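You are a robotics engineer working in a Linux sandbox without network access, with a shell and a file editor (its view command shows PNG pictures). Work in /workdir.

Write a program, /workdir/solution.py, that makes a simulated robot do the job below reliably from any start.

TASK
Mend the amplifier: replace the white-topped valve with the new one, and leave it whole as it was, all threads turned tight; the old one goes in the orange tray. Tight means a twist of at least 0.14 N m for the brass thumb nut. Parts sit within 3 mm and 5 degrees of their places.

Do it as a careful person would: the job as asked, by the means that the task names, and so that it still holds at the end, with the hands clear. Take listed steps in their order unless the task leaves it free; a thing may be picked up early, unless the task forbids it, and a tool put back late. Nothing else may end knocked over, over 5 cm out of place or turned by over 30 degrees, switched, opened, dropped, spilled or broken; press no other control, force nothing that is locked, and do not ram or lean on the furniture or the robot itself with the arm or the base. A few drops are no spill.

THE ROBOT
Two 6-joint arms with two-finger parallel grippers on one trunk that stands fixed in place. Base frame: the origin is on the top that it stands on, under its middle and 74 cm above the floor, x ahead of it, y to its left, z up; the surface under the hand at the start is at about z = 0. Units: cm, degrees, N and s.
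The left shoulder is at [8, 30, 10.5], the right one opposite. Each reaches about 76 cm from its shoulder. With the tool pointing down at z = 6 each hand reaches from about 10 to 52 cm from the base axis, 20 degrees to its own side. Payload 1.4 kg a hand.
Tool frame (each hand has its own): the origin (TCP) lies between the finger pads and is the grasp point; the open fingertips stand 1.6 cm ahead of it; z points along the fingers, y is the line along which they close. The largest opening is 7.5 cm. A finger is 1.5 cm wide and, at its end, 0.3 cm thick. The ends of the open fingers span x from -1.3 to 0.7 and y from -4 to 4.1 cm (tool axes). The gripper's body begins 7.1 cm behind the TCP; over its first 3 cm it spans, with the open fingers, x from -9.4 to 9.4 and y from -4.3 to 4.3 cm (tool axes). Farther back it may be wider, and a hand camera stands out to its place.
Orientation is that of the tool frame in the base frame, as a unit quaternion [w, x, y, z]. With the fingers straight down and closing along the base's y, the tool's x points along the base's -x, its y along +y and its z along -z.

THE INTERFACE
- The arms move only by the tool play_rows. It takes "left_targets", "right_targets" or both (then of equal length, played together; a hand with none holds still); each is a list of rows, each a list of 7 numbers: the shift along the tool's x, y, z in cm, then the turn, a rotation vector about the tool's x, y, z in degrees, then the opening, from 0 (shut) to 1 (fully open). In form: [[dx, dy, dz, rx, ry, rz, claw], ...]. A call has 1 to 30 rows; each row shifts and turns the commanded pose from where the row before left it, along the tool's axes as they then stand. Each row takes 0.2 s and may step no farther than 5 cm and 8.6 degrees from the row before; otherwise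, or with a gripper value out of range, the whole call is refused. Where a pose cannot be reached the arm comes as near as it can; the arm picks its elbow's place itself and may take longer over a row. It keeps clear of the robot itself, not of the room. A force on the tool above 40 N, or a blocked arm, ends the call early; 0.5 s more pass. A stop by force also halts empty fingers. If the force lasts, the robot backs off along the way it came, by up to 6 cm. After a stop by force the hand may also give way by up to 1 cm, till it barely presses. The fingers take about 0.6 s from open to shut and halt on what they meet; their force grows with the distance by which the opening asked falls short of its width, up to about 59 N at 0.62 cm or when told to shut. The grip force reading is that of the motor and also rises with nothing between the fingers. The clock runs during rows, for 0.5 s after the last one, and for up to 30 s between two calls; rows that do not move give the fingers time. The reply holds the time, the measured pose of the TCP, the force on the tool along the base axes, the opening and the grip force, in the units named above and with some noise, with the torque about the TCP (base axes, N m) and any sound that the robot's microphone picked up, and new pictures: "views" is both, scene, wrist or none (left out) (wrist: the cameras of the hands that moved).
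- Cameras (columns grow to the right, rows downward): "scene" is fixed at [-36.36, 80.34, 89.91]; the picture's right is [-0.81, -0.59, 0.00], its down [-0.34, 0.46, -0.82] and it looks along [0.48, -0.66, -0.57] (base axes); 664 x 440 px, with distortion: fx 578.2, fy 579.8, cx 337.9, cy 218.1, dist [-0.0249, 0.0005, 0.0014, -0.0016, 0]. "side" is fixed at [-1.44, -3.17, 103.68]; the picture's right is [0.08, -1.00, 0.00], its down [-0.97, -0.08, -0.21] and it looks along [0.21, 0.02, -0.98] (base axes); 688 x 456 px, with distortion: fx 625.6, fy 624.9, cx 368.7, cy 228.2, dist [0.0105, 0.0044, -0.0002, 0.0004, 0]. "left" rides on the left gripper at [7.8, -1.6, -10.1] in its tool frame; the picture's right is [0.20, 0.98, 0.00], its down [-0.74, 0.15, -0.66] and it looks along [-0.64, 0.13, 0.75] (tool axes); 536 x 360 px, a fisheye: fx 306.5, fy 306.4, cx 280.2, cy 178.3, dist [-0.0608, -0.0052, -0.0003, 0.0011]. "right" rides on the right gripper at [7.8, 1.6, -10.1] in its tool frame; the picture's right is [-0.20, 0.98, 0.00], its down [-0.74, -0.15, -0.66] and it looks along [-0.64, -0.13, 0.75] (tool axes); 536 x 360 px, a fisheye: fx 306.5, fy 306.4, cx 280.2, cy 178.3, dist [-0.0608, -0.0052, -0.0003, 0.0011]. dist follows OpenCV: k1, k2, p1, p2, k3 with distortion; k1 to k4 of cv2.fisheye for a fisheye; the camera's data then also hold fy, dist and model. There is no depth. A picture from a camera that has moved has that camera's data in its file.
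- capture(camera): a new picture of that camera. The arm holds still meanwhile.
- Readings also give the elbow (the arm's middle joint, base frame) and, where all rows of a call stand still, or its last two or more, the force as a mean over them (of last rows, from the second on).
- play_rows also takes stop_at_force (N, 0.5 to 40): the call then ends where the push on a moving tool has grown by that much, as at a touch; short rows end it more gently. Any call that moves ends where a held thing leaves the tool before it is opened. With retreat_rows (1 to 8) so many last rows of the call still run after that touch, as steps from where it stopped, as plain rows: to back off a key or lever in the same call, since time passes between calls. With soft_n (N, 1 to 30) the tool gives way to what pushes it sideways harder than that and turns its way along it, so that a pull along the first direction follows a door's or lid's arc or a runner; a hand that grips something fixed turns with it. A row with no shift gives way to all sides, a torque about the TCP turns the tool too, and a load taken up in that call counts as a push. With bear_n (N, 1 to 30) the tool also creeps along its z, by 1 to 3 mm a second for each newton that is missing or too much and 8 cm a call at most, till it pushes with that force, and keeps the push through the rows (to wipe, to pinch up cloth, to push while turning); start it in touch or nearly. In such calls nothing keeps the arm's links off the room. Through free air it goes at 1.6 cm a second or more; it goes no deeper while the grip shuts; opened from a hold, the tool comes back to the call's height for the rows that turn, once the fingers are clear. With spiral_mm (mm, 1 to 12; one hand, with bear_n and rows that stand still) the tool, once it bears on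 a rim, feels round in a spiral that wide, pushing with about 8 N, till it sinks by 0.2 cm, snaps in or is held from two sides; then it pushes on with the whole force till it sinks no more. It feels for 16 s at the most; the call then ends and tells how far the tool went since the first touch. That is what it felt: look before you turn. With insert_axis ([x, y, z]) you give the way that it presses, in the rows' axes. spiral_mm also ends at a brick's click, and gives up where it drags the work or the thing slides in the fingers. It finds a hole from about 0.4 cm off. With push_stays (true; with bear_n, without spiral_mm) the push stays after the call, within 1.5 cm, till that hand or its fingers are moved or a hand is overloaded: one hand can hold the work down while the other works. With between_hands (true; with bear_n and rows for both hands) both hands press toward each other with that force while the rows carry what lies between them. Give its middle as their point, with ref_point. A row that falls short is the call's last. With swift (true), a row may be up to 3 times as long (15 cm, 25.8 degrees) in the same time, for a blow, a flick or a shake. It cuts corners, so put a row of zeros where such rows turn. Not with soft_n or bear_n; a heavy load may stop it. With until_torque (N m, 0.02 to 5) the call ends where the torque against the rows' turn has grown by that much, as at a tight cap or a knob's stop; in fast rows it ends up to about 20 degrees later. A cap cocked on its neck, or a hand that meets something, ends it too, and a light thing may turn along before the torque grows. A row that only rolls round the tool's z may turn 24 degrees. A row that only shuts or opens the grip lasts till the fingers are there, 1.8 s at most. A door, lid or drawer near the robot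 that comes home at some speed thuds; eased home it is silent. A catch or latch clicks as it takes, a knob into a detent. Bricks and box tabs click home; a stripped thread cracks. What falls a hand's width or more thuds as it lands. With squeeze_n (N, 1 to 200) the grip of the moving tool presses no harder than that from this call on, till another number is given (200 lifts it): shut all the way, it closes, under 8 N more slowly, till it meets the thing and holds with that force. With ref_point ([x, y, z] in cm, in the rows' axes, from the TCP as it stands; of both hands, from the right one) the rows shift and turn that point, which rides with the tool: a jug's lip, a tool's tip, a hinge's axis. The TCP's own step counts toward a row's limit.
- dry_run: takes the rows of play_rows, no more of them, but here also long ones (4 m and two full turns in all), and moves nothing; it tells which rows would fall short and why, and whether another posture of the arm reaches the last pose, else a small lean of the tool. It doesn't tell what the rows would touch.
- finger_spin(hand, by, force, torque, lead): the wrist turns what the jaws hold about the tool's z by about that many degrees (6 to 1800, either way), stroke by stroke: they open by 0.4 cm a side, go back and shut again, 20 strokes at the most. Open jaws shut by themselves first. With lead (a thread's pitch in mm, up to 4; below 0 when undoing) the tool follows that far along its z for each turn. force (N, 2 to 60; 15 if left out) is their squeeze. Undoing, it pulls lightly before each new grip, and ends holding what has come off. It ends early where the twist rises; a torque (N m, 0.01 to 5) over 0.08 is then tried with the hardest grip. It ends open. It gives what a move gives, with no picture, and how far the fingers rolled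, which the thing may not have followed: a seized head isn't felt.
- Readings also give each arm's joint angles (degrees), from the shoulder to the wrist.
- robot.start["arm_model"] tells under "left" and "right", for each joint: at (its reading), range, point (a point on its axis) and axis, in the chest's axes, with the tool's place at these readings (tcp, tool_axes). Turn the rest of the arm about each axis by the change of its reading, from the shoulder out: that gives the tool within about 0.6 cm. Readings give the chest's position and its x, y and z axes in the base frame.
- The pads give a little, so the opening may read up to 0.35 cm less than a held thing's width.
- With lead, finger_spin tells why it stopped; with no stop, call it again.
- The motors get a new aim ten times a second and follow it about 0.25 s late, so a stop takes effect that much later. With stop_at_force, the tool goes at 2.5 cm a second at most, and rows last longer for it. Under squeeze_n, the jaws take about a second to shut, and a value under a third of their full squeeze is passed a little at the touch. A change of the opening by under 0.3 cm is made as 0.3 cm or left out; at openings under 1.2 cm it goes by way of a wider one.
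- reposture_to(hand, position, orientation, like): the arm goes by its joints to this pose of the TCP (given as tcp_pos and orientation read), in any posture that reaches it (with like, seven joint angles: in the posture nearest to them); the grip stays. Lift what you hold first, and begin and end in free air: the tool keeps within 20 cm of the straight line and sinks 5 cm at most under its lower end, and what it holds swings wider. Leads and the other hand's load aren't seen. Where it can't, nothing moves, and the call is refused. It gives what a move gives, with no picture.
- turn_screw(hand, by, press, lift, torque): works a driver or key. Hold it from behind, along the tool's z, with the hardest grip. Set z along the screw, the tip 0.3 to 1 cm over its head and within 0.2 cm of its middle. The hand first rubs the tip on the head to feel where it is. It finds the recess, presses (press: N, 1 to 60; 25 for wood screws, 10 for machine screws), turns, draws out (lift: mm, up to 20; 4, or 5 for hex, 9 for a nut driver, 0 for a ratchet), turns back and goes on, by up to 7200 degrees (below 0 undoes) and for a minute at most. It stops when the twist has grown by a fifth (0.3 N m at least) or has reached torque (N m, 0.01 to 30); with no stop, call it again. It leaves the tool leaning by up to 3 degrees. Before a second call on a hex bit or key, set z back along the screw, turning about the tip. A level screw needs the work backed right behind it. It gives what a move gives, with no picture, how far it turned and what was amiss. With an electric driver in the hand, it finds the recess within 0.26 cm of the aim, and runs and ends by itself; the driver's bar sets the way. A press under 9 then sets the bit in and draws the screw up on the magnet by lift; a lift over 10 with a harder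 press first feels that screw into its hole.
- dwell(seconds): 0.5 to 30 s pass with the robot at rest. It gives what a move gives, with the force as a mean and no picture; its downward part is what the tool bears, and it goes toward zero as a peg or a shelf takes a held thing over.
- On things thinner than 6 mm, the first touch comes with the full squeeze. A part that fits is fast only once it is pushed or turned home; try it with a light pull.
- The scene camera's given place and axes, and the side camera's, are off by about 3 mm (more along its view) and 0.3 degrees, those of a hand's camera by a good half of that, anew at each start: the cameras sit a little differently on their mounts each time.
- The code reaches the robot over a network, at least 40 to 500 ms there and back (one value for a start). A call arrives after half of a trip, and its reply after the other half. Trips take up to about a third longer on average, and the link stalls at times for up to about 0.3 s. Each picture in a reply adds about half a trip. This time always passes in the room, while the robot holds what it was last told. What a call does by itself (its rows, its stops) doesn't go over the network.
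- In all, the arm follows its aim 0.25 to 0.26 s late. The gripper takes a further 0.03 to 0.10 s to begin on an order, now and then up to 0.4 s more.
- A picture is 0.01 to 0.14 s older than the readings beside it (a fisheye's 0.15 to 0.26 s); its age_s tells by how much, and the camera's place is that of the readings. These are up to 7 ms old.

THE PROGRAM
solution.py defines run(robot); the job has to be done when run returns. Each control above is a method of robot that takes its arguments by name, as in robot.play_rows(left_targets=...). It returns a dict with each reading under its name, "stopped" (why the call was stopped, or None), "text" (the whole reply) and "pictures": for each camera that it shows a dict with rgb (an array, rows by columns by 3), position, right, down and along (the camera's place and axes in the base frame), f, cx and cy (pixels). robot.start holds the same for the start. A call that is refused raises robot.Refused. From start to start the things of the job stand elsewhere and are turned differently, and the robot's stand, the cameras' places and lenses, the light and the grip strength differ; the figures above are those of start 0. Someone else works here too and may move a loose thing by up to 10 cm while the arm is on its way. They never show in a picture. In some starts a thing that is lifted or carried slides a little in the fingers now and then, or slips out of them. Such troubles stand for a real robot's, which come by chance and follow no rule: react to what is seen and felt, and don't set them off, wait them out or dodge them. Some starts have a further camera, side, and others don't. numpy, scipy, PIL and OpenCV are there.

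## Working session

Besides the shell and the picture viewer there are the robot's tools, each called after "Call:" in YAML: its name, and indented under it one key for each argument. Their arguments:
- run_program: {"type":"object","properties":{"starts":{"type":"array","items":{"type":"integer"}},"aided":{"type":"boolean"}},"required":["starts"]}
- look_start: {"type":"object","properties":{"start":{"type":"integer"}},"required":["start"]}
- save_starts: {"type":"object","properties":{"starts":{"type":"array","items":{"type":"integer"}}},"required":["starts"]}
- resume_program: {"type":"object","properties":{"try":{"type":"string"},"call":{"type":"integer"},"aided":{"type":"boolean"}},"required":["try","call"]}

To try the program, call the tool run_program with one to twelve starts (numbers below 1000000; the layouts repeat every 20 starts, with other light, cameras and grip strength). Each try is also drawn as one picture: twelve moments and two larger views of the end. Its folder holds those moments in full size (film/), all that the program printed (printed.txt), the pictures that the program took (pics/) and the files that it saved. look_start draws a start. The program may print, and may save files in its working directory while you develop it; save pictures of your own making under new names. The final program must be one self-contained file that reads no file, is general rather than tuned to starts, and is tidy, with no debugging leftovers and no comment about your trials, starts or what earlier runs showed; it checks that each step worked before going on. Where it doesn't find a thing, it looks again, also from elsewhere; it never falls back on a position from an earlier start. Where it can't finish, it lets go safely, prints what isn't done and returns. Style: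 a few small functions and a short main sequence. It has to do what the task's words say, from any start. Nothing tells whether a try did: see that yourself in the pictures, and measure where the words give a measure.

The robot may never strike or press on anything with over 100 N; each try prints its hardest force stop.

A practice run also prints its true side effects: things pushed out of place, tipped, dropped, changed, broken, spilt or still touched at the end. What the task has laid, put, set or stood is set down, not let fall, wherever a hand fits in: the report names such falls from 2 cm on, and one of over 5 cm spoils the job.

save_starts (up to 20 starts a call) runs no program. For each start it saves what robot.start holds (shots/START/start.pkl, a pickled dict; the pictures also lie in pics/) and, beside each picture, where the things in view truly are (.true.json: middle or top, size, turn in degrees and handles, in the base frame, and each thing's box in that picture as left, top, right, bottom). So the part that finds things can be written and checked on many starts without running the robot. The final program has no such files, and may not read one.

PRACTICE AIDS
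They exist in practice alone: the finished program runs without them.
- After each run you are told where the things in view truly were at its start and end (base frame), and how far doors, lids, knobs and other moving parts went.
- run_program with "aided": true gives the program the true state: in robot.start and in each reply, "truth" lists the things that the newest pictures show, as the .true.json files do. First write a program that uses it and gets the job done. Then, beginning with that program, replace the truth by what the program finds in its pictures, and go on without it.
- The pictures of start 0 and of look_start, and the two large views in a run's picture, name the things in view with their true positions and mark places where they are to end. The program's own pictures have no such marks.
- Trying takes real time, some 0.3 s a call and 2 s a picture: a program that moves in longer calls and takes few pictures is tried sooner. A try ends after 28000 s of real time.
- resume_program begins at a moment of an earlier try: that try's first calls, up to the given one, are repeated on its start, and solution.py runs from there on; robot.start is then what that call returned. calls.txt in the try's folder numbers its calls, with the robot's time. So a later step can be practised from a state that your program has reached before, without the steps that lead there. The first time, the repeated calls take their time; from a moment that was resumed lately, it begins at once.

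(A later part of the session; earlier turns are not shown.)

```bash
cd /workdir; for s in 100 101 102 103 104 105 106 107 108 109 110 111; do echo -n "$s: "; grep "=====" runs/026_start$s/log.txt | awk '{printf "%s:%d/%s ", substr($(NF-5),1,8), $(NF-2), $NF}'; echo; done; cat dev/hooks.py
```

```text
100: look_rou:10/4 take_off:138/53 take_off:336/154 take_off:556/284 pick_out:591/308 put_in_t:599/312 plug_in:649/340 put_guar:757/411 put_guar:767/416 put_nut_:865/466 put_nut_:1121/621 stand_ba:1389/801 
101: look_rou:11/4 take_off:130/50 take_off:379/181 take_off:637/309 pick_out:681/335 put_in_t:690/339 plug_in:787/377 put_guar:992/469 put_nut_:1119/532 put_nut_:1466/740 stand_ba:1775/915 
102: look_rou:10/4 take_off:180/69 take_off:386/195 take_off:844/551 pick_out:874/570 put_in_t:880/574 plug_in:923/600 put_guar:1040/689 put_nut_:1076/716 put_nut_:1362/921 stand_ba:1874/1370 
103: look_rou:10/4 look_rou:34/19 take_off:175/72 take_off:429/236 take_off:656/367 pick_out:691/389 put_in_t:699/393 plug_in:804/436 put_guar:937/522 put_nut_:980/557 put_nut_:990/562 put_nut_:1343/800 stand_ba:1619/990 
104: look_rou:10/4 take_off:137/52 take_off:341/172 take_off:566/314 pick_out:593/332 put_in_t:600/336 plug_in:699/375 put_guar:856/447 put_guar:915/463 put_nut_:1026/511 put_nut_:1300/687 stand_ba:1602/912 
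105: look_rou:10/4 take_off:117/51 take_off:314/172 take_off:500/269 pick_out:529/288 put_in_t:535/292 put_in_t:562/311 plug_in:606/337 put_guar:835/461 put_nut_:869/490 put_nut_:1133/667 put_nut_:1151/681 stand_ba:1407/839 
106: look_rou:10/4 take_off:155/56 take_off:362/165 take_off:568/262 pick_out:602/282 put_in_t:612/287 plug_in:724/332 put_guar:892/412 put_guar:902/417 put_guar:1006/455 put_nut_:1122/512 put_nut_:1384/668 stand_ba:1617/800 
107: look_rou:11/4 take_off:148/52 take_off:379/156 take_off:618/273 pick_out:654/294 put_in_t:662/298 plug_in:718/327 put_guar:843/392 put_nut_:895/427 put_nut_:1139/555 stand_ba:1501/777 
108: look_rou:10/4 take_off:131/51 take_off:400/178 take_off:642/312 pick_out:675/332 put_in_t:682/336 plug_in:735/365 put_guar:848/440 put_nut_:895/470 put_nut_:1134/600 put_nut_:1144/605 put_nut_:1243/644 stand_ba:1598/849 
109: look_rou:10/4 take_off:172/63 take_off:446/232 take_off:676/360 pick_out:716/384 put_in_t:727/389 plug_in:787/421 plug_in:837/443 put_guar:997/526 put_nut_:1046/561 put_nut_:1411/812 stand_ba:1712/1002 
110: look_rou:10/4 take_off:142/53 take_off:355/156 take_off:555/252 pick_out:593/274 put_in_t:603/279 plug_in:667/309 put_guar:784/377 put_nut_:844/423 put_nut_:1079/549 stand_ba:1341/699 
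111: look_rou:11/4 take_off:160/54 take_off:424/173 take_off:773/359 pick_out:820/384 put_in_t:831/389 plug_in:960/434 put_guar:1200/544 put_nut_:1327/591 put_nut_:1736/805 stand_ba:2135/1011 
# ---- DEV hooks
import pickle, traceback, time, resource
np.set_printoptions(precision=2, suppress=True, linewidth=200)
LOG=[dict(n=0)]; NCALL=[0]; OUT=open('log.txt','w')
PK=open('log.pkl','wb')
def _flush():
    pickle.dump(LOG.pop(),PK); PK.flush()
def P(*a):
    print(*a,file=OUT,flush=True)
    if a[0]=='MISHAP': print('#%d'%NCALL[0],a[1])
def _notes(r): return [l for l in r['text'].split('\n') if not l.startswith(('left_','right_','chest','time','stops so far')) and 'joints allow' not in l and l not in('taken','')]
def _state(w):
    T=w.things+[t for a in w.arms for t in (a.foot,a.camera,a.hand)]+w.cameras
    ref=lambda p: None if p is None else ('arm',w.arms.index(p)) if p in w.arms else ('thing',T.index(p))
    return dict(heights=w.heights.astype(np.int8),casts=[t.cast for t in T],old=ref(w.old),mean=w.belief.mean.copy(),cov=w.belief.cov.astype(np.float32),things=[(t.local,ref(t.parent)) for t in T],
        arms=[dict(aim=a.aim,command=a.command,bias=a.bias,opening=a.opening,adrift=a.adrift,held=ref(a.held)) for a in w.arms],
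        reading={k:v for k,v in w.reading.items() if k not in('pictures','arm_model')})
def _restore(w,s):
    T=w.things+[t for a in w.arms for t in (a.foot,a.camera,a.hand)]+w.cameras
    de=lambda p: None if p is None else (w.arms if p[0]=='arm' else T)[p[1]]
    w.belief.mean,w.belief.cov=s['mean'].copy(),s['cov'].astype(float)+1e-6*np.eye(len(s['cov']))
    for t,(l,p) in zip(T,s['things']): t.local,t.parent=l,de(p)
    w.reading.update(s['reading']); w.heights[:len(s["heights"])]=s["heights"]; w.old=de(s['old'])
    for t,c in zip(T,s['casts']): t.cast=c
    for v in w.valves*bool(w.old): v.solids=valve_solids('white' if v is w.old else 'getter')
    for a,d in zip(w.arms,s['arms']):
        a.__dict__.update(d); a.held=de(d['held']); a.joints=a.chain.solve(tool_pose(w.reading,a.side)); a.hand.solids=hand_solids(round(float(a.read('gripper_width')),1))
def _trace(w,control,args,r):
    NCALL[0]+=1
    _flush()
    LOG.append(dict(n=NCALL[0],control=control,args=args,cpu=time.process_time(),reply={k:v if k!='pictures' else {c:dict(p,rgb=None) for c,p in v.items()} for k,v in r.items() if k!='arm_model'}))
    n=_notes(r)
    if n or r['stopped']: P('  #%d'%NCALL[0],control,r.get('time'),n or r['stopped'])
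def _note(w,view,things,sh,ln):
    res=list(zip(sh,ln)); arm=view.camera.parent
    LOG[-1].setdefault('fits',[]).append(dict(state=_state(w),things=[w.things.index(t) if t in w.things else -1 for t in things],res=res,
        uv=getattr(view,'dots',[np.zeros((0,2))])[0],good=getattr(view,'dots',[0,[]])[1]))
    P('  #%d look'%NCALL[0],view.camera.name[:2],' '.join('%s %.2f/%d'%(t.name.split()[-1][:5],*x) for t,x in zip(things,res)))
World.say=lambda w,*a:P(*a); World.trace=_trace; World.note=_note
def checkpoint(w,name):
    P('== checkpoint',name,'call',NCALL[0],'t',w.reading['time'])
    st={k:v for k,v in w.robot.start.items()} if 'START' not in globals() else START
    st=dict(st,pictures={c:{k:v for k,v in p.items() if k!='rgb'} for c,p in st['pictures'].items()})
    pickle.dump(dict(state=_state(w),start=st,n=NCALL[0]),open('ck_%s.pkl'%name,'wb'))
def resumed(robot):
    global START
    import base64,zlib
    ck=pickle.loads(zlib.decompress(base64.b64decode(CKPT))); START=ck['start']
    class R: start=START
    w=World(R); w.robot=robot; _restore(w,ck['state']); w.chart([]); w.reading.update(robot.start); NCALL[0]=ck['n']
    return w
def truth(w,name): return [t for t in w.reading.get('truth',[]) if t['name']==name and 'centre' in t]
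def tshow(w,name): P('   truth',name,[(t['centre'],t['yaw'],t['tilt']) for t in truth(w,name)])
_run=run
def run(robot):
    LOG[0]['start']=robot.start
    try: _run(robot)
    except Exception: P(traceback.format_exc()); print(traceback.format_exc()[-400:])
    finally: _flush(); P('cpu %.0f s, memory %.0f MB'%(time.process_time(),resource.getrusage(0).ru_maxrss/1000))
```

```bash
cd /workdir; awk '/#417 /{f=1} f{print; n++} n>75{exit}' runs/026_start106/log.txt | cut -c1-200 | grep -v viewpoint; cat dev/show.py | head -40; cat dev/calls.py
```

```text
  #417 look ri ampli 0.00/0 valve 0.00/0 valve 0.00/0 valve 0.00/0 guard 0.16/492
  #417 look ri ampli 0.00/0 valve 0.00/0 valve 0.00/0 valve 0.00/0
  #417 look ri ampli 0.00/0 valve 0.00/0 valve 0.00/0 valve 0.00/0 guard 0.16/491
  #417 look ri ampli 0.00/0 valve 0.00/0 valve 0.00/0 valve 0.00/0
MISHAP the guard is not where it was [('put_guard_on', 1785), ('bring', 1484), ('pick', 1429), ('reach', 1392), ('confirm', 1049)]
===== put_guard_on 1 t 902.1 call 417
  carve scene 2
  carve side 2
candidates amplifier [(0.61, 17.5, 3.5, 280), (0.47, 26.0, 5.0, 100), (0.41, 21.0, 5.0, 130), (0.4, 22.0, -0.5, 0)]
recognise amplifier [0.86 0.85 0.85 0.32] [14.46  3.48 -0.  ] lean 0
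  #426 look sc ampli 0.88/275
  carve scene 2
  #427 look sc ampli 0.89/275 valve 0.71/28 valve 0.73/33 valve 0.69/29
  carve scene 2
  #428 look si ampli 0.84/316 valve 0.64/39 valve 0.71/34 valve 0.70/33
  carve side 2
  #430 look ri ampli 0.00/0 valve 0.00/0 valve 0.00/0 valve 0.00/0
  carve right 2
candidates guard [(0.75, 47.0, -27.5, 0), (0.72, 46.5, -27.0, 180), (0.68, 46.5, 43.5, 0), (0.63, 46.5, 44.0, 180)]
recognise guard [0.82 0.3  0.77 0.76 0.76 0.76 0.77 0.77 0.76 0.76 0.65 0.53 0.42 0.41] [ 47.52 -26.95   1.4 ] lean 0
recognise guard [0.73 0.36 0.67 0.67 0.67 0.67 0.67 0.67 0.6  0.57 0.58 0.58 0.42 0.41] [ 47.54 -26.88   1.4 ] lean 0
recognise guard [0.78 0.48 0.72 0.72 0.72 0.72 0.72 0.72 0.61 0.61 0.62 0.61 0.4  0.4 ] [ 47.55 -26.84   1.4 ] lean 0
  #436 look ri guard 0.91/386
  carve right 2
direct guard -inf left [-0.33  0.    0.57] tilt 30 [14.48  3.53 14.8 ] lean 0
handover -inf []
direct guard -inf left [-0.33  0.    0.57] tilt 30 [ 34.61 -31.42   1.4 ] lean 0
handover -inf []
  carve right 2
  carve right 2
  carve right 2
  carve right 2
  carve right 2
  carve right 2
nudge guard 1 -1.0552666009220055 [ 48.09 -26.51   2.3   45.8  -27.84   2.3 ] tilt 22
MISHAP the right arm is held up [('put_guard_on', 1785), ('bring', 1494), ('park', 1542), ('bring', 1499), ('nudge', 1471), ('settle', 776)]
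===== put_guard_on 2 t 1006.6 call 455
  carve scene 2
  carve side 2
candidates amplifier [(0.61, 17.5, 3.5, 280), (0.47, 26.0, 5.0, 100), (0.41, 21.0, 5.0, 130), (0.4, 22.0, -0.5, 0)]
recognise amplifier [0.85 0.85 0.84 0.33] [14.46  3.49 -0.  ] lean 0
  #463 look sc ampli 0.88/275
  carve scene 2
  #464 look sc ampli 0.88/275 valve 0.75/28 valve 0.70/33 valve 0.72/29
  carve scene 2
  #465 look si ampli 0.84/316 valve 0.67/39 valve 0.71/34 valve 0.67/33
  carve side 2
  #467 look ri ampli 0.38/50 valve 0.00/0 valve 0.00/0 valve 0.00/0
  #467 look ri valve 0.00/0 valve 0.00/0 valve 0.00/0
  carve right 2
candidates guard [(0.81, 46.5, -28.5, 10), (0.81, 46.5, -28.0, 190), (0.69, 46.0, 43.5, 0), (0.63, 46.5, 44.0, 180)]
recognise guard [ 0.97  0.8   0.91  0.91  0.91  0.91  0.91  0.91  0.63 -0.39  0.43  0.46  0.08 -0.56] [ 46.28 -27.89   1.4 ] lean 0
recognise guard [0.9  0.64 0.84 0.84 0.84 0.84 0.84 0.84 0.56 0.38 0.43 0.39 0.43 0.56] [ 46.26 -27.79   1.4 ] lean 0
recognise guard [0.87 0.56 0.81 0.81 0.81 0.81 0.81 0.81 0.48 0.32 0.38 0.37 0.37 0.6 ] [ 46.31 -27.84   1.4 ] lean 0
  #475 look ri guard 0.83/350
  carve right 2
direct guard -10.22 right [6.67 0.   0.37] tilt 30 [14.48  3.53 14.8 ] lean 0
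  #477 look ri ampli 0.00/0 valve 0.00/0 valve 0.00/0 valve 0.00/0 guard 0.92/498
  #480 look ri ampli 0.00/0 valve 0.00/0 valve 0.00/0 valve 0.00/0 guard 0.80/533
  #480 look ri ampli 0.00/0 valve 0.00/0 valve 0.00/0 valve 0.00/0 guard 0.80/534
  #485 look ri ampli 0.00/0 valve 0.00/0 valve 0.00/0 valve 0.00/0 guard 0.70/528
  #485 look ri ampli 0.00/0 valve 0.00/0 valve 0.00/0 valve 0.00/0 guard 0.70/528
"""show.py run cols scale crop|- call numbers... (suffix r: raw)"""
from lib import *
L={e['n']:e for e in entries(sys.argv[1])}
crop=None if sys.argv[4]=='-' else eval(sys.argv[4]); ims=[]
for n in sys.argv[5:]:
    e=L[int(n.rstrip('r'))]; p=list(e['reply']['pictures'].values())[0]; f=e.get('fits',[dict(uv=[],good=[])])[-1]
    ims.append(draw(p['rgb'],[] if n.endswith('r') else f['uv'],f['good'],float(sys.argv[3]),crop))
mont(ims,int(sys.argv[2]),labels=sys.argv[5:])
"""calls.py run lo hi [truthname]"""
from rp import *
L,st=load(sys.argv[1])
for n in range(int(sys.argv[2]),int(sys.argv[3])+1):
    e=L[n]; r=e['reply']; a=e['args']; s=a.get('hand') or a.get('camera') or ('left' if 'left_targets' in a else 'right'); rows=a.get(s+'_targets',[])
    tr=[(x['centre'],x['yaw'],x['tilt']) for x in r.get('truth',[]) if x['name'] in sys.argv[4:] and 'centre' in x] or ''
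    if e['control']=='capture': print(n,'look',s); continue
    print(n,r['time'],s[0],len(rows),r.get(s+'_tcp_pos'),'w',r.get(s+'_gripper_width'),'g',r.get(s+'_grasp_force'),'F',r.get(s+'_force'),tr)
```

```bash
cd /workdir/dev; python3 calls.py 026_start106 436 456 | cut -c1-150; python3 show.py 026_start106 3 1 - 427r 428r 430r 436r 467r 475r
```

```text
436 look right
437 968.3 r 6 [32.29, -24.65, 15.29] w 7.51 g 0.0 F [0.9, -0.1, 1.4] 
438 look right
439 971.1 r 7 [36.87, -28.91, 21.3] w 7.51 g 0.0 F [0.0, 1.0, -2.8] 
440 look right
441 975.2 r 14 [43.15, -36.3, 23.81] w 7.51 g 0.0 F [-0.8, 0.5, 1.4] 
442 look right
443 982.4 r 29 [41.28, -26.22, 24.35] w 7.51 g 0.1 F [3.7, -0.3, 3.6] 
444 look right
445 984.7 r 5 [45.5, -26.73, 21.73] w 7.51 g 0.1 F [-0.1, -0.7, 2.1] 
446 look right
447 988.7 r 13 [37.62, -22.5, 18.8] w 7.51 g 0.0 F [3.2, -1.0, 2.4] 
448 look right
449 994.1 r 1 [37.58, -22.54, 18.73] w 0.0 g 11.3 F [1.1, -0.5, 0.8] 
450 999.5 r 23 [48.44, -26.31, 5.29] w 0.0 g 11.3 F [-2.3, -0.6, 1.1] 
451 1000.5 r 1 [48.51, -26.75, 5.25] w 0.0 g 11.0 F [-1.5, -0.6, 0.2] 
452 1002.2 r 5 [48.53, -26.68, 3.03] w 0.0 g 11.2 F [2.2, 0.7, 7.9] 
453 1003.1 r 1 [48.52, -26.73, 3.07] w 0.0 g 10.4 F [3.2, -1.2, 5.5] 
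454 1004.9 r 5 [47.86, -27.26, 3.09] w 0.0 g 10.9 F [10.2, 1.0, 3.6] 
455 1006.6 r 4 [47.11, -27.66, 2.99] w 0.0 g 10.9 F [-2.8, 2.1, 3.0] 
456 1007.7 r 1 [47.2, -27.59, 3.29] w 1.37 g 0.1 F [4.2, 2.4, 4.7] 
```

View /workdir/v/z.png

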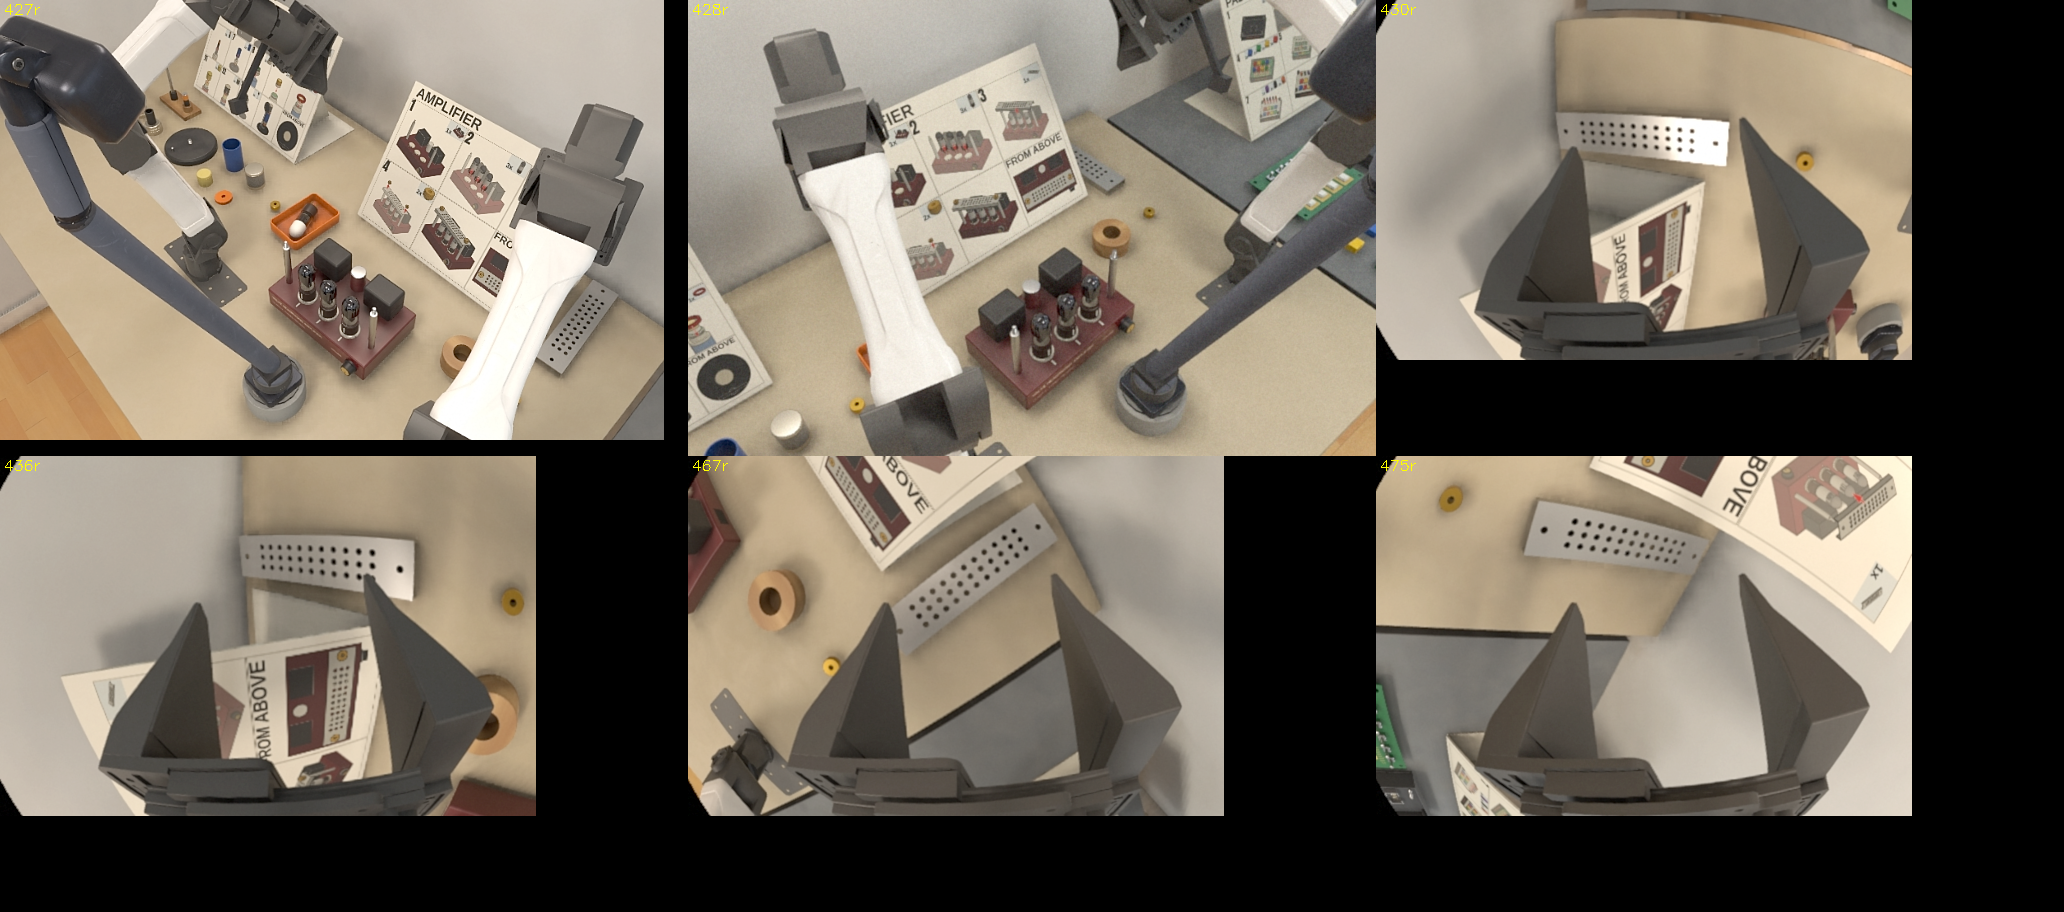

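```bash
cd /workdir; awk '/#605 /{f=1} f{print; n++} n>90{exit}' runs/026_start108/log.txt | cut -c1-260 | grep -vE "viewpoint|carve|amplifier|look s"; cd dev; python3 calls.py 026_start108 640 650 | cut -c1-150
```

```text
  #605 look ri ampli 0.43/114 guard 0.00/0 nut 0.00/0 valve 0.00/0 valve 0.00/0 valve 0.00/0 nut 0.00/50
  #605 look ri ampli 0.44/114 guard 0.00/0 nut 0.00/0 valve 0.00/0 valve 0.00/0 valve 0.00/0
  #605 look ri ampli 0.44/114 guard 0.00/0 nut 0.00/0 valve 0.00/0 valve 0.00/0 valve 0.00/0 nut 0.00/50
  #605 look ri ampli 0.44/114 guard 0.00/0 nut 0.00/0 valve 0.00/0 valve 0.00/0 valve 0.00/0
MISHAP the thumb nut is not where it was [('put_nut_on', 1794), ('bring', 1484), ('pick', 1429), ('reach', 1392), ('confirm', 1049)]
===== put_nut_on 1 t 1144.4 call 605
  #616 look ri ampli 0.61/147 guard 0.00/0 nut 0.00/0 valve 0.00/0 valve 0.90/10 valve 0.00/0
candidates thumb nut [(0.62, 18.0, 37.5, 0), (0.55, 18.0, -21.5, 0), (0.34, 24.0, 37.0, 0), (0.32, 31.5, -6.5, 0)]
recognise thumb nut [-0.11 -0.11 -0.11 -0.11 -0.11 -0.09 -0.11 -0.11 -0.11 -0.11] [ 26.63 -18.     1.03] lean 90
recognise thumb nut [0.23 0.2  0.25 0.24 0.25 0.26 0.21 0.31 0.2  0.26] [17.79 39.48  1.03] lean 90
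recognise thumb nut [0.04 0.05 0.15 0.13 0.28 0.11 0.1  0.05 0.13 0.11] [17.58 37.04  1.03] lean 90
recognise thumb nut [0.7  0.73 0.35 0.17 0.23 0.29 0.2  0.35 0.27 0.32] [ 17.51 -22.16   1.46] lean 180
recognise thumb nut [0.81 0.78 0.31 0.27 0.33 0.33 0.26 0.22 0.27 0.33] [ 17.57 -22.07  -0.  ] lean 0
recognise thumb nut [0.7  0.76 0.32 0.24 0.31 0.25 0.28 0.17 0.26 0.29] [ 17.55 -22.1    1.46] lean 180
  #632 look ri nut 0.69/39
direct thumb nut -inf left [0.35 0.   1.91] tilt 9 [ 12.91 -12.19  15.4 ] lean 0
handover -inf []
direct thumb nut 0.36 right [ 0.14  0.24 -0.63] tilt 153 [23.75 26.44  1.38] lean 104
  #634 look ri ampli 0.47/36 guard 0.00/0 nut 0.00/0 valve 0.00/0 valve 0.00/0 valve 0.00/0 nut 0.61/54
  #634 look ri ampli 0.56/36 guard 0.00/0 nut 0.00/0 valve 0.00/0 valve 0.00/0 valve 0.00/0 nut 0.74/54
  #637 look ri ampli 0.65/26 guard 0.00/0 nut 0.00/0 valve 0.00/0 valve 0.00/0 valve 0.00/0 nut 0.75/60
  #637 look ri ampli 0.65/26 guard 0.00/0 nut 0.00/0 valve 0.00/0 valve 0.00/0 valve 0.00/0 nut 0.83/60
  #642 look ri ampli 0.00/27 guard 0.00/0 nut 0.00/0 valve 0.00/0 valve 0.00/0 valve 0.00/0 nut 0.72/46
  #642 look ri guard 0.00/0 nut 0.00/0 valve 0.00/0 valve 0.00/0 valve 0.00/0 nut 0.72/46
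  #642 look ri ampli 0.00/27 guard 0.00/0 nut 0.00/0 valve 0.00/0 valve 0.00/0 valve 0.00/0 nut 0.73/48
  #642 look ri guard 0.00/0 nut 0.00/0 valve 0.00/0 valve 0.00/0 valve 0.00/0 nut 0.75/52
direct thumb nut 1.45 right [ 0.17  0.19 -0.68] tilt 153 [23.75 26.44  1.38] lean 104
  #644 play_rows 1243.2 ["right hand out of reach, approached as far as the arm can: row 13 (row 13: the arm would meet the robot's body; short by 0.8 cm and 3.0 degrees)"]
MISHAP the right arm was stopped on its way [('put_nut_on', 1794), ('bring', 1494), ('park', 1543), ('carry', 1518), ('travel', 746)]
===== put_nut_on 2 t 1243.2 call 644
direct thumb nut -inf left [ 0.17  0.19 -0.68] tilt 153 [ 12.91 -12.19  15.4 ] lean 0
handover -inf []
direct thumb nut -3.09 right [ 0.17  0.19 -0.68] tilt 153 [ 20.18 -35.77   1.47] lean 180
  #653 look ri ampli 0.00/0 guard 0.00/0 nut 0.00/0 valve 0.00/0 valve 0.00/0 valve 0.00/0 nut 0.65/46
  #653 look ri ampli 0.00/0 guard 0.00/0 nut 0.00/0 valve 0.00/0 valve 0.00/0 valve 0.00/0 nut 0.66/44
  #663 look le ampli 0.61/144 guard 0.00/0 nut 0.00/0 valve 0.00/0 valve 0.00/0 valve 0.00/0
candidates thumb nut [(0.53, 20.5, -35.5, 0), (0.28, 33.5, 6.5, 0)]
recognise thumb nut [0.83 0.7  0.32 0.5  0.26 0.24 0.34 0.42 0.26 0.21] [ 20.19 -35.71  -0.  ] lean 0
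recognise thumb nut [0.85 0.78 0.27 0.39 0.31 0.25 0.34 0.38 0.33 0.28] [ 20.31 -35.7   -0.  ] lean 0
recognise thumb nut [0.86 0.72 0.33 0.32 0.29 0.27 0.32 0.33 0.31 0.32] [ 20.36 -35.7   -0.  ] lean 0
  #672 look ri nut 1.00/32
direct thumb nut -2.53 right [-0.31 -0.18  1.91] tilt 9 [ 12.91 -12.19  15.4 ] lean 0
  #675 look ri ampli 0.56/32 guard 0.00/0 nut 0.00/0 valve 0.00/0 valve 0.00/0 valve 0.00/0 nut 0.92/51
  #678 look ri ampli 0.56/25 guard 0.00/0 nut 0.00/0 valve 0.00/0 valve 0.00/0 valve 0.00/0 nut 0.96/55
  #683 look ri ampli 0.37/27 guard 0.00/0 nut 0.00/0 valve 0.00/0 valve 0.00/0 valve 0.00/0 nut 0.83/46
  #683 look ri guard 0.00/0 nut 0.00/0 valve 0.00/0 valve 0.00/0 valve 0.00/0 nut 0.83/46
  #683 look ri ampli 0.37/27 guard 0.00/0 nut 0.00/0 valve 0.00/0 valve 0.00/0 valve 0.00/0 nut 0.83/46
  #683 look ri guard 0.00/0 nut 0.00/0 valve 0.00/0 valve 0.00/0 valve 0.00/0 nut 0.83/46
direct thumb nut -0.95 right [-0.31 -0.15  1.9 ] tilt 9 [ 12.91 -12.19  15.4 ] lean 0
  #686 look ri ampli 0.61/281 guard 0.87/301 nut 0.90/20 valve 0.72/18 valve 0.87/15 valve 0.79/14 nut 0.93/46
  #690 look ri ampli 0.60/305 guard 0.88/264 nut 0.76/17 valve 0.74/19 valve 0.75/16 valve 0.79/14 nut 0.93/46
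   misfit [-0.03  0.01 -0.04] [-0.45 -0.06 -0.35] [ 0.8 -2.4 -2.2]
  #692 look ri ampli 0.60/313 guard 0.87/239 nut 1.00/11 valve 0.71/21 valve 0.87/23 valve 0.71/17 nut 0.82/45
  #692 look ri ampli 0.60/313 guard 0.87/240 nut 1.00/11 valve 0.71/21 valve 0.87/23 valve 0.71/17 nut 0.89/44
   misfit [ 0.13  0.   -0.07] [-0.13 -0.37 -0.02] [1.  2.9 4.9]
 lowered thumb nut 0 -0.07
640 1230.3 r 1 [18.23, -22.61, 2.22] w 1.98 g 21.5 F [1.7, 0.1, -0.2] 
641 1232.0 r 5 [18.61, -22.59, 4.12] w 1.98 g 21.0 F [2.7, -1.6, -3.4] 
642 look right
643 1239.9 r 30 [30.53, 7.48, 20.26] w 1.98 g 21.7 F [-1.3, -2.3, -1.5] 
644 1243.2 r 14 [21.92, 26.25, 6.23] w 1.98 g 21.3 F [-0.8, -7.8, 0.3] 
645 1244.1 r 0 [21.98, 26.21, 6.26] w 1.98 g 21.2 F [-0.1, -1.5, -0.6] 
646 1245.9 r 5 [21.81, 26.35, 8.2] w 1.98 g 21.5 F [1.0, 0.7, -5.1] 
647 1253.5 r 29 [30.25, -23.37, 35.94] w 1.98 g 20.8 F [0.9, 1.4, 0.1] 
648 look scene
649 look side
650 look scene
```

```bash
cd /workdir; awk '/===== plug_in 0/{f=1} f{print; n++} n>60{exit}' runs/026_start109/log.txt | cut -c1-260 | grep -vE "viewpoint|carve|amplifier|look s"; grep -n "force" runs/026_start109/log.txt | cut -c1-300 | head -5; head -40 runs/026_start103/log.txt | cut -c1-200
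```

```text
===== plug_in 0 t 787.6 call 421
  #426 look ri valve 0.73/33
roll [(117, 114), (57, 24), (22, 210), (22, 66)] [-22.42  -1.85 -10.6 ]
  #428 look ri valve 0.75/51
roll [(257, 114), (155, 24), (58, 204), (-37, 294)] [-21.07  -5.34  -9.71]
  #430 look ri valve 0.66/56
roll [(384, 114), (214, 24), (67, 204), (-114, 294)] [-20.08  -7.02  -8.57]
direct new valve -inf left [ 0.26 -0.26  8.25] tilt 10 [14.88  5.57  4.  ] lean 0
handover -4.9970686346145445 ('right', 'tilt 90 cam 1.0', array([26.72, -0.63, 30.72]), array([-0.57,  0.77,  0.29]), 'tilt 16 yaw -0')
  #432 look ri ampli 0.34/115 valve 0.00/0 valve 0.00/0 valve 0.69/102
  #432 look ri valve 0.00/0 valve 0.00/0 valve 0.72/102
  #432 look ri ampli 0.33/115 valve 0.00/0 valve 0.00/0 valve 0.72/101
  #432 look ri valve 0.00/0 valve 0.00/0 valve 0.74/102
  #436 look ri ampli 0.26/76 valve 0.00/0 valve 0.00/0 valve 0.68/121
  #436 look ri valve 0.00/0 valve 0.00/0 valve 0.69/121
  #436 look ri ampli 0.28/76 valve 0.00/0 valve 0.00/0 valve 0.70/121
  #436 look ri valve 0.00/0 valve 0.00/0 valve 0.72/121
  #443 play_rows 837.1 ['stopped in row 8 (right hand): the held thing left the tool; the commanded pose is now the measured one']
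MISHAP the new valve slipped out of the fingers [('plug_in', 1772), ('bring', 1492), ('pick', 1434), ('slide', 763), ('run_rows', 716), ('call', 985), ('check_hold', 614)]
===== plug_in 1 t 837.1 call 443
  #456 look ri ampli 0.52/200 valve 0.00/0 valve 0.81/16
candidates new valve [(0.39, 27.5, -11.5, 340)]
recognise new valve [0.35 0.46 0.12 0.21 0.38 0.32 0.32 0.27 0.37 0.34 0.35 0.33 0.22 0.35] [ 31.91 -14.18   1.47] lean 90
recognise new valve [0.45 0.41 0.33 0.32 0.33 0.34 0.32 0.39 0.38 0.38 0.32 0.4  0.36 0.38] [22.85 -9.72  1.47] lean 90
recognise new valve [0.56 0.37 0.48 0.44 0.48 0.49 0.51 0.48 0.34 0.38 0.31 0.32 0.32 0.33] [22.96 -9.78  1.47] lean 90
  #462 look ri valve 0.70/57
  #464 look ri valve 0.71/51
roll [(126, 114), (67, 24), (47, 204), (26, 306)] [-19.93   1.1  -11.57]
  #466 look ri valve 0.80/51
roll [(252, 114), (156, 18), (91, 198), (10, 294)] [-19.43  -3.07 -12.95]
  #468 look ri valve 0.74/53
roll [(367, 108), (233, 18), (122, 198), (-75, 294)] [-19.53  -7.6  -11.45]
direct new valve -inf left [ 0.26 -0.26  8.25] tilt 10 [14.8  5.6  4. ] lean 0
handover -3.777888452164873 ('left', 'tilt 120 cam -0.9', array([16.8 , -2.75, 23.26]), array([-0.72, -0.63,  0.28]), 'tilt 16 yaw -0')
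  #472 look le ampli 0.63/251 valve 0.00/0 valve 0.00/0 valve 0.60/81
  #472 look le ampli 0.63/250 valve 0.00/0 valve 0.00/0 valve 0.63/81
  #477 look le ampli 0.45/169 valve 0.00/0 valve 0.00/0 valve 0.52/90
  #477 look le ampli 0.42/169 valve 0.00/0 valve 0.00/0 valve 0.54/90
  #483 look le ampli 0.62/265 valve 0.00/0 valve 0.00/0 valve 0.59/74
325:  #518 play_rows 989.3 ['heard: snap', 'stopped in row 3 (right hand): the force on the tool passed its limit at 40 N (the readings are from after the stop); the commanded pose is now the measured one']
  carve scene 4
  carve side 5
  #0 look le hand 0.83/168
  #0 look ri hand 0.82/164
===== look_round 0 t 10.5 call 4
  carve scene 4
  carve side 5
candidates amplifier [(0.39, 15.0, 5.5, 280), (0.37, 54.0, -21.5, 320), (0.37, 48.5, -17.5, 320), (0.37, 51.5, -16.0, 0)]
recognise amplifier [0.75 0.75 0.75 0.23] [12.95  4.92  0.  ] lean 0
  #8 look sc ampli 0.82/105
  carve scene 3
  viewpoint right [15.32  5.37  8.25] 3.1
  #10 look ri ampli 0.61/253 guard 0.93/368 nut 0.83/24 nut 0.97/40 valve 0.83/12 valve 0.60/20 valve 0.68/22
  viewpoint right [15.63  5.08  8.25] 3.0
  #12 look ri ampli 0.72/278 guard 0.90/302 nut 0.00/0 nut 1.00/7 valve 0.75/12 valve 0.77/13 valve 1.00/9
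  viewpoint right [15.78  5.1   8.25] 2.9
  #14 look ri ampli 0.59/217 guard 0.87/311 nut 0.00/0 nut 1.00/32 valve 0.80/5 valve 0.80/5 valve 1.00/4
  viewpoint left [15.75  5.11  8.25] -6.3
  #15 look le ampli 0.00/0 guard 0.00/0 nut 0.00/0 nut 0.00/0 valve 0.00/0 valve 0.00/0 valve 0.00/0
  viewpoint left [15.75  5.11  8.25] -5.9
  #16 look le ampli 0.00/0 guard 0.00/0 nut 0.00/0 nut 0.00/0 valve 0.00/0 valve 0.00/0 valve 0.00/0
  viewpoint left [15.75  5.11  8.25] 0.5
  #19 look le ampli 0.84/263 guard 0.97/301 nut 0.92/36 nut 0.85/13 valve 0.71/35 valve 0.82/33 valve 0.87/30
MISHAP the left camera does not see the amplifier [('look_round', 1279), ('calibrate', 1271)]
===== look_round 1 t 34.5 call 19
  carve scene 3
  carve side 5
candidates amplifier [(0.39, 15.0, 5.5, 280), (0.38, 55.0, -22.0, 320), (0.38, 11.5, 4.0, 300), (0.37, 48.0, -17.0, 320)]
recognise amplifier [0.77 0.77 0.77 0.24] [13.85  4.78  0.  ] lean 0
  #26 look sc ampli 0.85/98
  carve scene 3
  carve scene 3
  carve side 4
candidates amplifier [(0.39, 15.0, 5.5, 280), (0.38, 55.0, -22.0, 320), (0.37, 11.5, 4.0, 300), (0.37, 48.0, -17.0, 320)]
recognise amplifier [0.78 0.78 0.79 0.23] [13.8   4.68  0.  ] lean 0
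  #28 look sc ampli 0.87/98
  carve scene 3
  viewpoint right [16.05  5.18  8.25] 3.1
  #30 look ri ampli 0.79/255 guard 0.90/317 nut 0.90/30 nut 0.87/39 valve 0.81/32 valve 0.80/35 valve 0.87/38
  viewpoint right [16.13  5.26  8.24] 2.6
```

```bash
cd /workdir; cat src/f_colour.py; sed -n '/def nut_solids/,/^def [a-mo-z]/p' src/b_shapes.py; cat dev/rp.py
```

```text
# ---------------------------------------------------------------- colours on the table

CELL, TALLEST = 0.5, 28
GRID = np.stack(np.meshgrid(np.arange(-15, 70, CELL), np.arange(-65, 65, CELL), [0], indexing="ij"), -1)[:, :, 0]
WORKSPACE = (abs(GRID[..., 0] - 33) < 27) & (abs(GRID[..., 1]) < 48) & (norm(abs(GRID) - [3, 30, 0]) > 10)
TABLE = tones(COLOURS["table"])


def colour_cast(view):
    """How far the most common colour of the table's top is from the supposed one."""
    seen, inside = view.probe(view.tones, GRID)
    seen, cast = seen[inside & (abs(GRID[..., 0] - 20) < 25) & (abs(GRID[..., 1]) < 48)] - TABLE, np.zeros(3)
    for width in (0.12, 0.08, 0.05, 0.04, 0.03, 0.03):
        cast = np.average(seen, 0, np.exp(-0.5 * (norm((seen - cast) * [0.4, 1, 1]) / width) ** 2) + 1e-12)
    return cast.astype(np.float32)


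def likeness(seen, colour):
    tone = tones(COLOURS[colour])
    off = norm((seen - tone) * [0.4 if colour in ("table", "metal") else 1, 1, 1])
    return np.exp(-0.5 * (off / (0.05 + 0.3 * norm(tone - TABLE))) ** 2)


def bare_table(view):
    off = cv2.GaussianBlur(view.tones, (0, 0), 1) - TABLE
    alike = (norm(off[..., 1:]) < 0.042) & (abs(off[..., 0] + 0.04) < 0.17)
    patches, _ = ndimage.label(ndimage.binary_opening(alike, iterations=2))
    return np.float32((patches > 0) & (np.bincount(patches.ravel()) > 1200)[patches])


def carve(heights, view):
    """Lower the heights, one for each square cm, to where the view surely sees the bare table past them."""
    levels, border = np.arange(TALLEST)[:, None, None], max(2, int(1.5 * np.radians(view.camera.waver()) * view.focal[0]))
    P("  carve", view.camera.name, border)  # DEV
    bare, inside = view.probe(ndimage.minimum_filter(bare_table(view), 2 * border + 1), GRID[::2, ::2] + levels[..., None] * UP)
    return np.where(inside & (bare > 0.9), np.minimum(levels, heights), heights).min(0)


def depth_image(view, things):
    uv = np.mgrid[2:view.size[1]:4, 2:view.size[0]:4][::-1].transpose(1, 2, 0)
    depth = first_hits(view, things, uv.reshape(-1, 2))[1].reshape(uv.shape[:2])
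    return cv2.resize(np.float32(depth), view.size, interpolation=cv2.INTER_NEAREST)


def top_view(thing):
    """For each colour the points at which it shows from above, when the thing lies on the table."""
    rest, eye = thing.rests[0], UP * 500
    corners = apply(rest, thing.corners())
    low, high = corners.min(0) - 1.2, corners.max(0) + 1.2
    step = norm(high - low) / 45
    ground = np.array([(x, y, 0) for x in np.arange(low[0], high[0], step) for y in np.arange(low[1], high[1], step)])
    rays = unit(ground - eye)
    depths = np.array([solid.depth(apply(inv(rest), eye), rays @ rest[:3, :3]) for solid in thing.solids] + [norm(ground - eye)])
    colours = np.array([solid.colour for solid in thing.solids] + ["table"])[depths.argmin(0)]
    points = eye + rays * depths.min(0)[:, None]
    return {colour: points[colours == colour] for colour in sorted(set(colours) - {"glass", "hole", "bore", "ivory"})}


def candidates(views, thing):
    """The places on the table (poses) where the views best show the colours of the thing."""
    images = [np.dstack([view.tones, view.depth, bare_table(view)]) for view in views]

    @functools.cache
    def layer(z):
        seen, inside = map(np.array, zip(*[view.probe(image, GRID + UP * z) for view, image in zip(views, images)]))
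        clear = inside & (seen[..., 3] > [norm(GRID + UP * z - view.eye[:3, 3]) - 1 for view in views])
        return seen[..., :3], clear, (seen[..., 4] * inside).max(0)

    def evidence(colour, z):
        seen, clear, bare = layer(z)
        alike = clear * likeness(seen, colour)
        return np.maximum(bare, alike.max(0)) if colour == "table" else (1 - bare) * alike.sum(0) / (clear.sum(0) + 0.4)

    yaws, parts, edges = np.arange(0, 1 if thing.round else 360, 10), top_view(thing), (np.arange(-31, 31) + 0.5) * CELL
    score = np.float32([WORKSPACE] * len(yaws))
    for colour, points in parts.items():
        share, levels = np.zeros_like(score), np.round(points[:, 2] / 0.7) * 0.7
        for z in np.unique(levels):
            image = np.float32(evidence(colour, z))
            for k, yaw in enumerate(yaws):
                kernel = np.histogram2d(*apply(turned(yaw), points[levels == z])[:, :2].T, edges)[0]
                share[k] += cv2.filter2D(image, -1, kernel / len(points), borderType=cv2.BORDER_CONSTANT)
        score *= (0.05 + np.abs(share)) ** (1 / len(parts))
    peaks = np.argwhere((score > 0.28) & (score == ndimage.maximum_filter(score, (11, 11, 11), mode="wrap")))
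    peaks = peaks[np.argsort(-score[tuple(peaks.T)])[:4]]
    P("candidates", thing.name, [(round(float(score[k, i, j]), 2), *GRID[i, j, :2].tolist(), int(yaws[k])) for k, i, j in peaks])  # DEV
    return [pose(GRID[i, j]) @ turned(yaws[k]) for k, i, j in peaks]


def bore_score(view, nut):
    """How nearly (0 to 1) the darkest spot on a nut lies at the nearer end of its bore."""
    C = inv(view.camera.pose()) @ nut.pose()
    end = NUT_HEIGHT * (inv(C)[2, 3] > 0)
    brightness = sample(view.tones, view.pixels(apply(C, lathe([(0, end), (0.3, end), (0.7, NUT_HEIGHT / 2)]))))[:, 0]
    return max(0, np.median(brightness) - brightness[0]) / (np.median(brightness) - brightness.min() + 0.01)


def roll_score(view, valve, scene):
    """How much the pins and the mark of a valve look as they do in the view."""
    uv = view.pixels(apply(inv(view.camera.pose()) @ valve.pose(), rod(1.6, 0, 3.4)))
    uv = np.stack(np.meshgrid(*np.linspace(uv.min(0), uv.max(0), 60).T), -1).reshape(-1, 2).clip(0, view.size - 1)
    brightness, _, yellowness = sample(view.tones, uv).T
    colours = np.array([solid.colour if solid else "table" for solid in first_hits(view, scene, uv)[0]])
    pins = (yellowness[colours == "brass"] - 0.5) * 3
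    mark = (brightness[colours == "ivory"] - np.average(brightness, weights=(colours == "brown") + 1e-6) - 0.17) * 3
    return pins.clip(-1, 1).sum() + mark.clip(-0.5, 0.5).sum()


def nut_solids():
    return [Solid(rod(1.055, 0.4, NUT_HEIGHT), "brass"), Solid(rod(0.6, 0, 0.4), "brass"),
            Solid(rod(0.31, -0.01, NUT_HEIGHT + 0.01, sides=10), "bore", hard=False)]


def valve_solids(top):
"""helpers to replay logged looks offline"""
from lib import *
import os
def run(robot): pass
_cwd=os.getcwd(); os.makedirs('/tmp/rp',exist_ok=True); os.chdir('/tmp/rp')
exec(open('/workdir/dev/hooks.py').read()); os.chdir(_cwd)
def load(run):
    d=glob.glob(f'/workdir/runs/{run}')[0]; n=int(d.split('start')[-1])
    L={e['n']:e for e in entries(run)}
    return L,(L[0].get('start') or pickle.load(open(f'/workdir/shots/{n}/start.pkl','rb')))
def world_at(L,start,n,k=-1):
    class R: pass
    m=n
    while 'fits' not in L[m]: m-=1
    R.start=start; w=World(R); e=L[n]; _restore(w,L[m]['fits'][k]['state']); w.chart([])
    for i in range(m+1,n+1):
        w.reading.update(L[i]['reply'])
        for a in w.arms: a.update()
    if not e['reply'].get('pictures'): return w,None,None
    name,p=list(e['reply']['pictures'].items())[0]
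    cam=[c for c in w.cameras+[a.camera for a in w.arms] if c.name==name][0]
    return w,cam.parent,w.view(cam,p)
restore=_restore
def before(L,st,n):
    """the world just before the fits of look n, with a robot that replays that look"""
    m=n-1
    while 'fits' not in L[m]: m-=1
    class R: start=st
    w=World(R); _restore(w,L[m]['fits'][-1]['state']); w.chart([])
    for i in range(m+1,n):
        w.reading.update(L[i]['reply'])
        for a in w.arms: a.update()
    R.capture=lambda camera: L[n]['reply']; R.Refused=KeyError
    def note(w,view,things,sh,ln):
        w.lastview=view; print('   ',' '.join('%s %.2f/%d'%(t.name.split()[-1][:5],*x) for t,*x in zip(things,sh,ln) if x[1]))
    World.note=note; World.trace=lambda *a:None
    return w,[a for a in w.arms if a.side==L[n]['args']['camera']][0]
```

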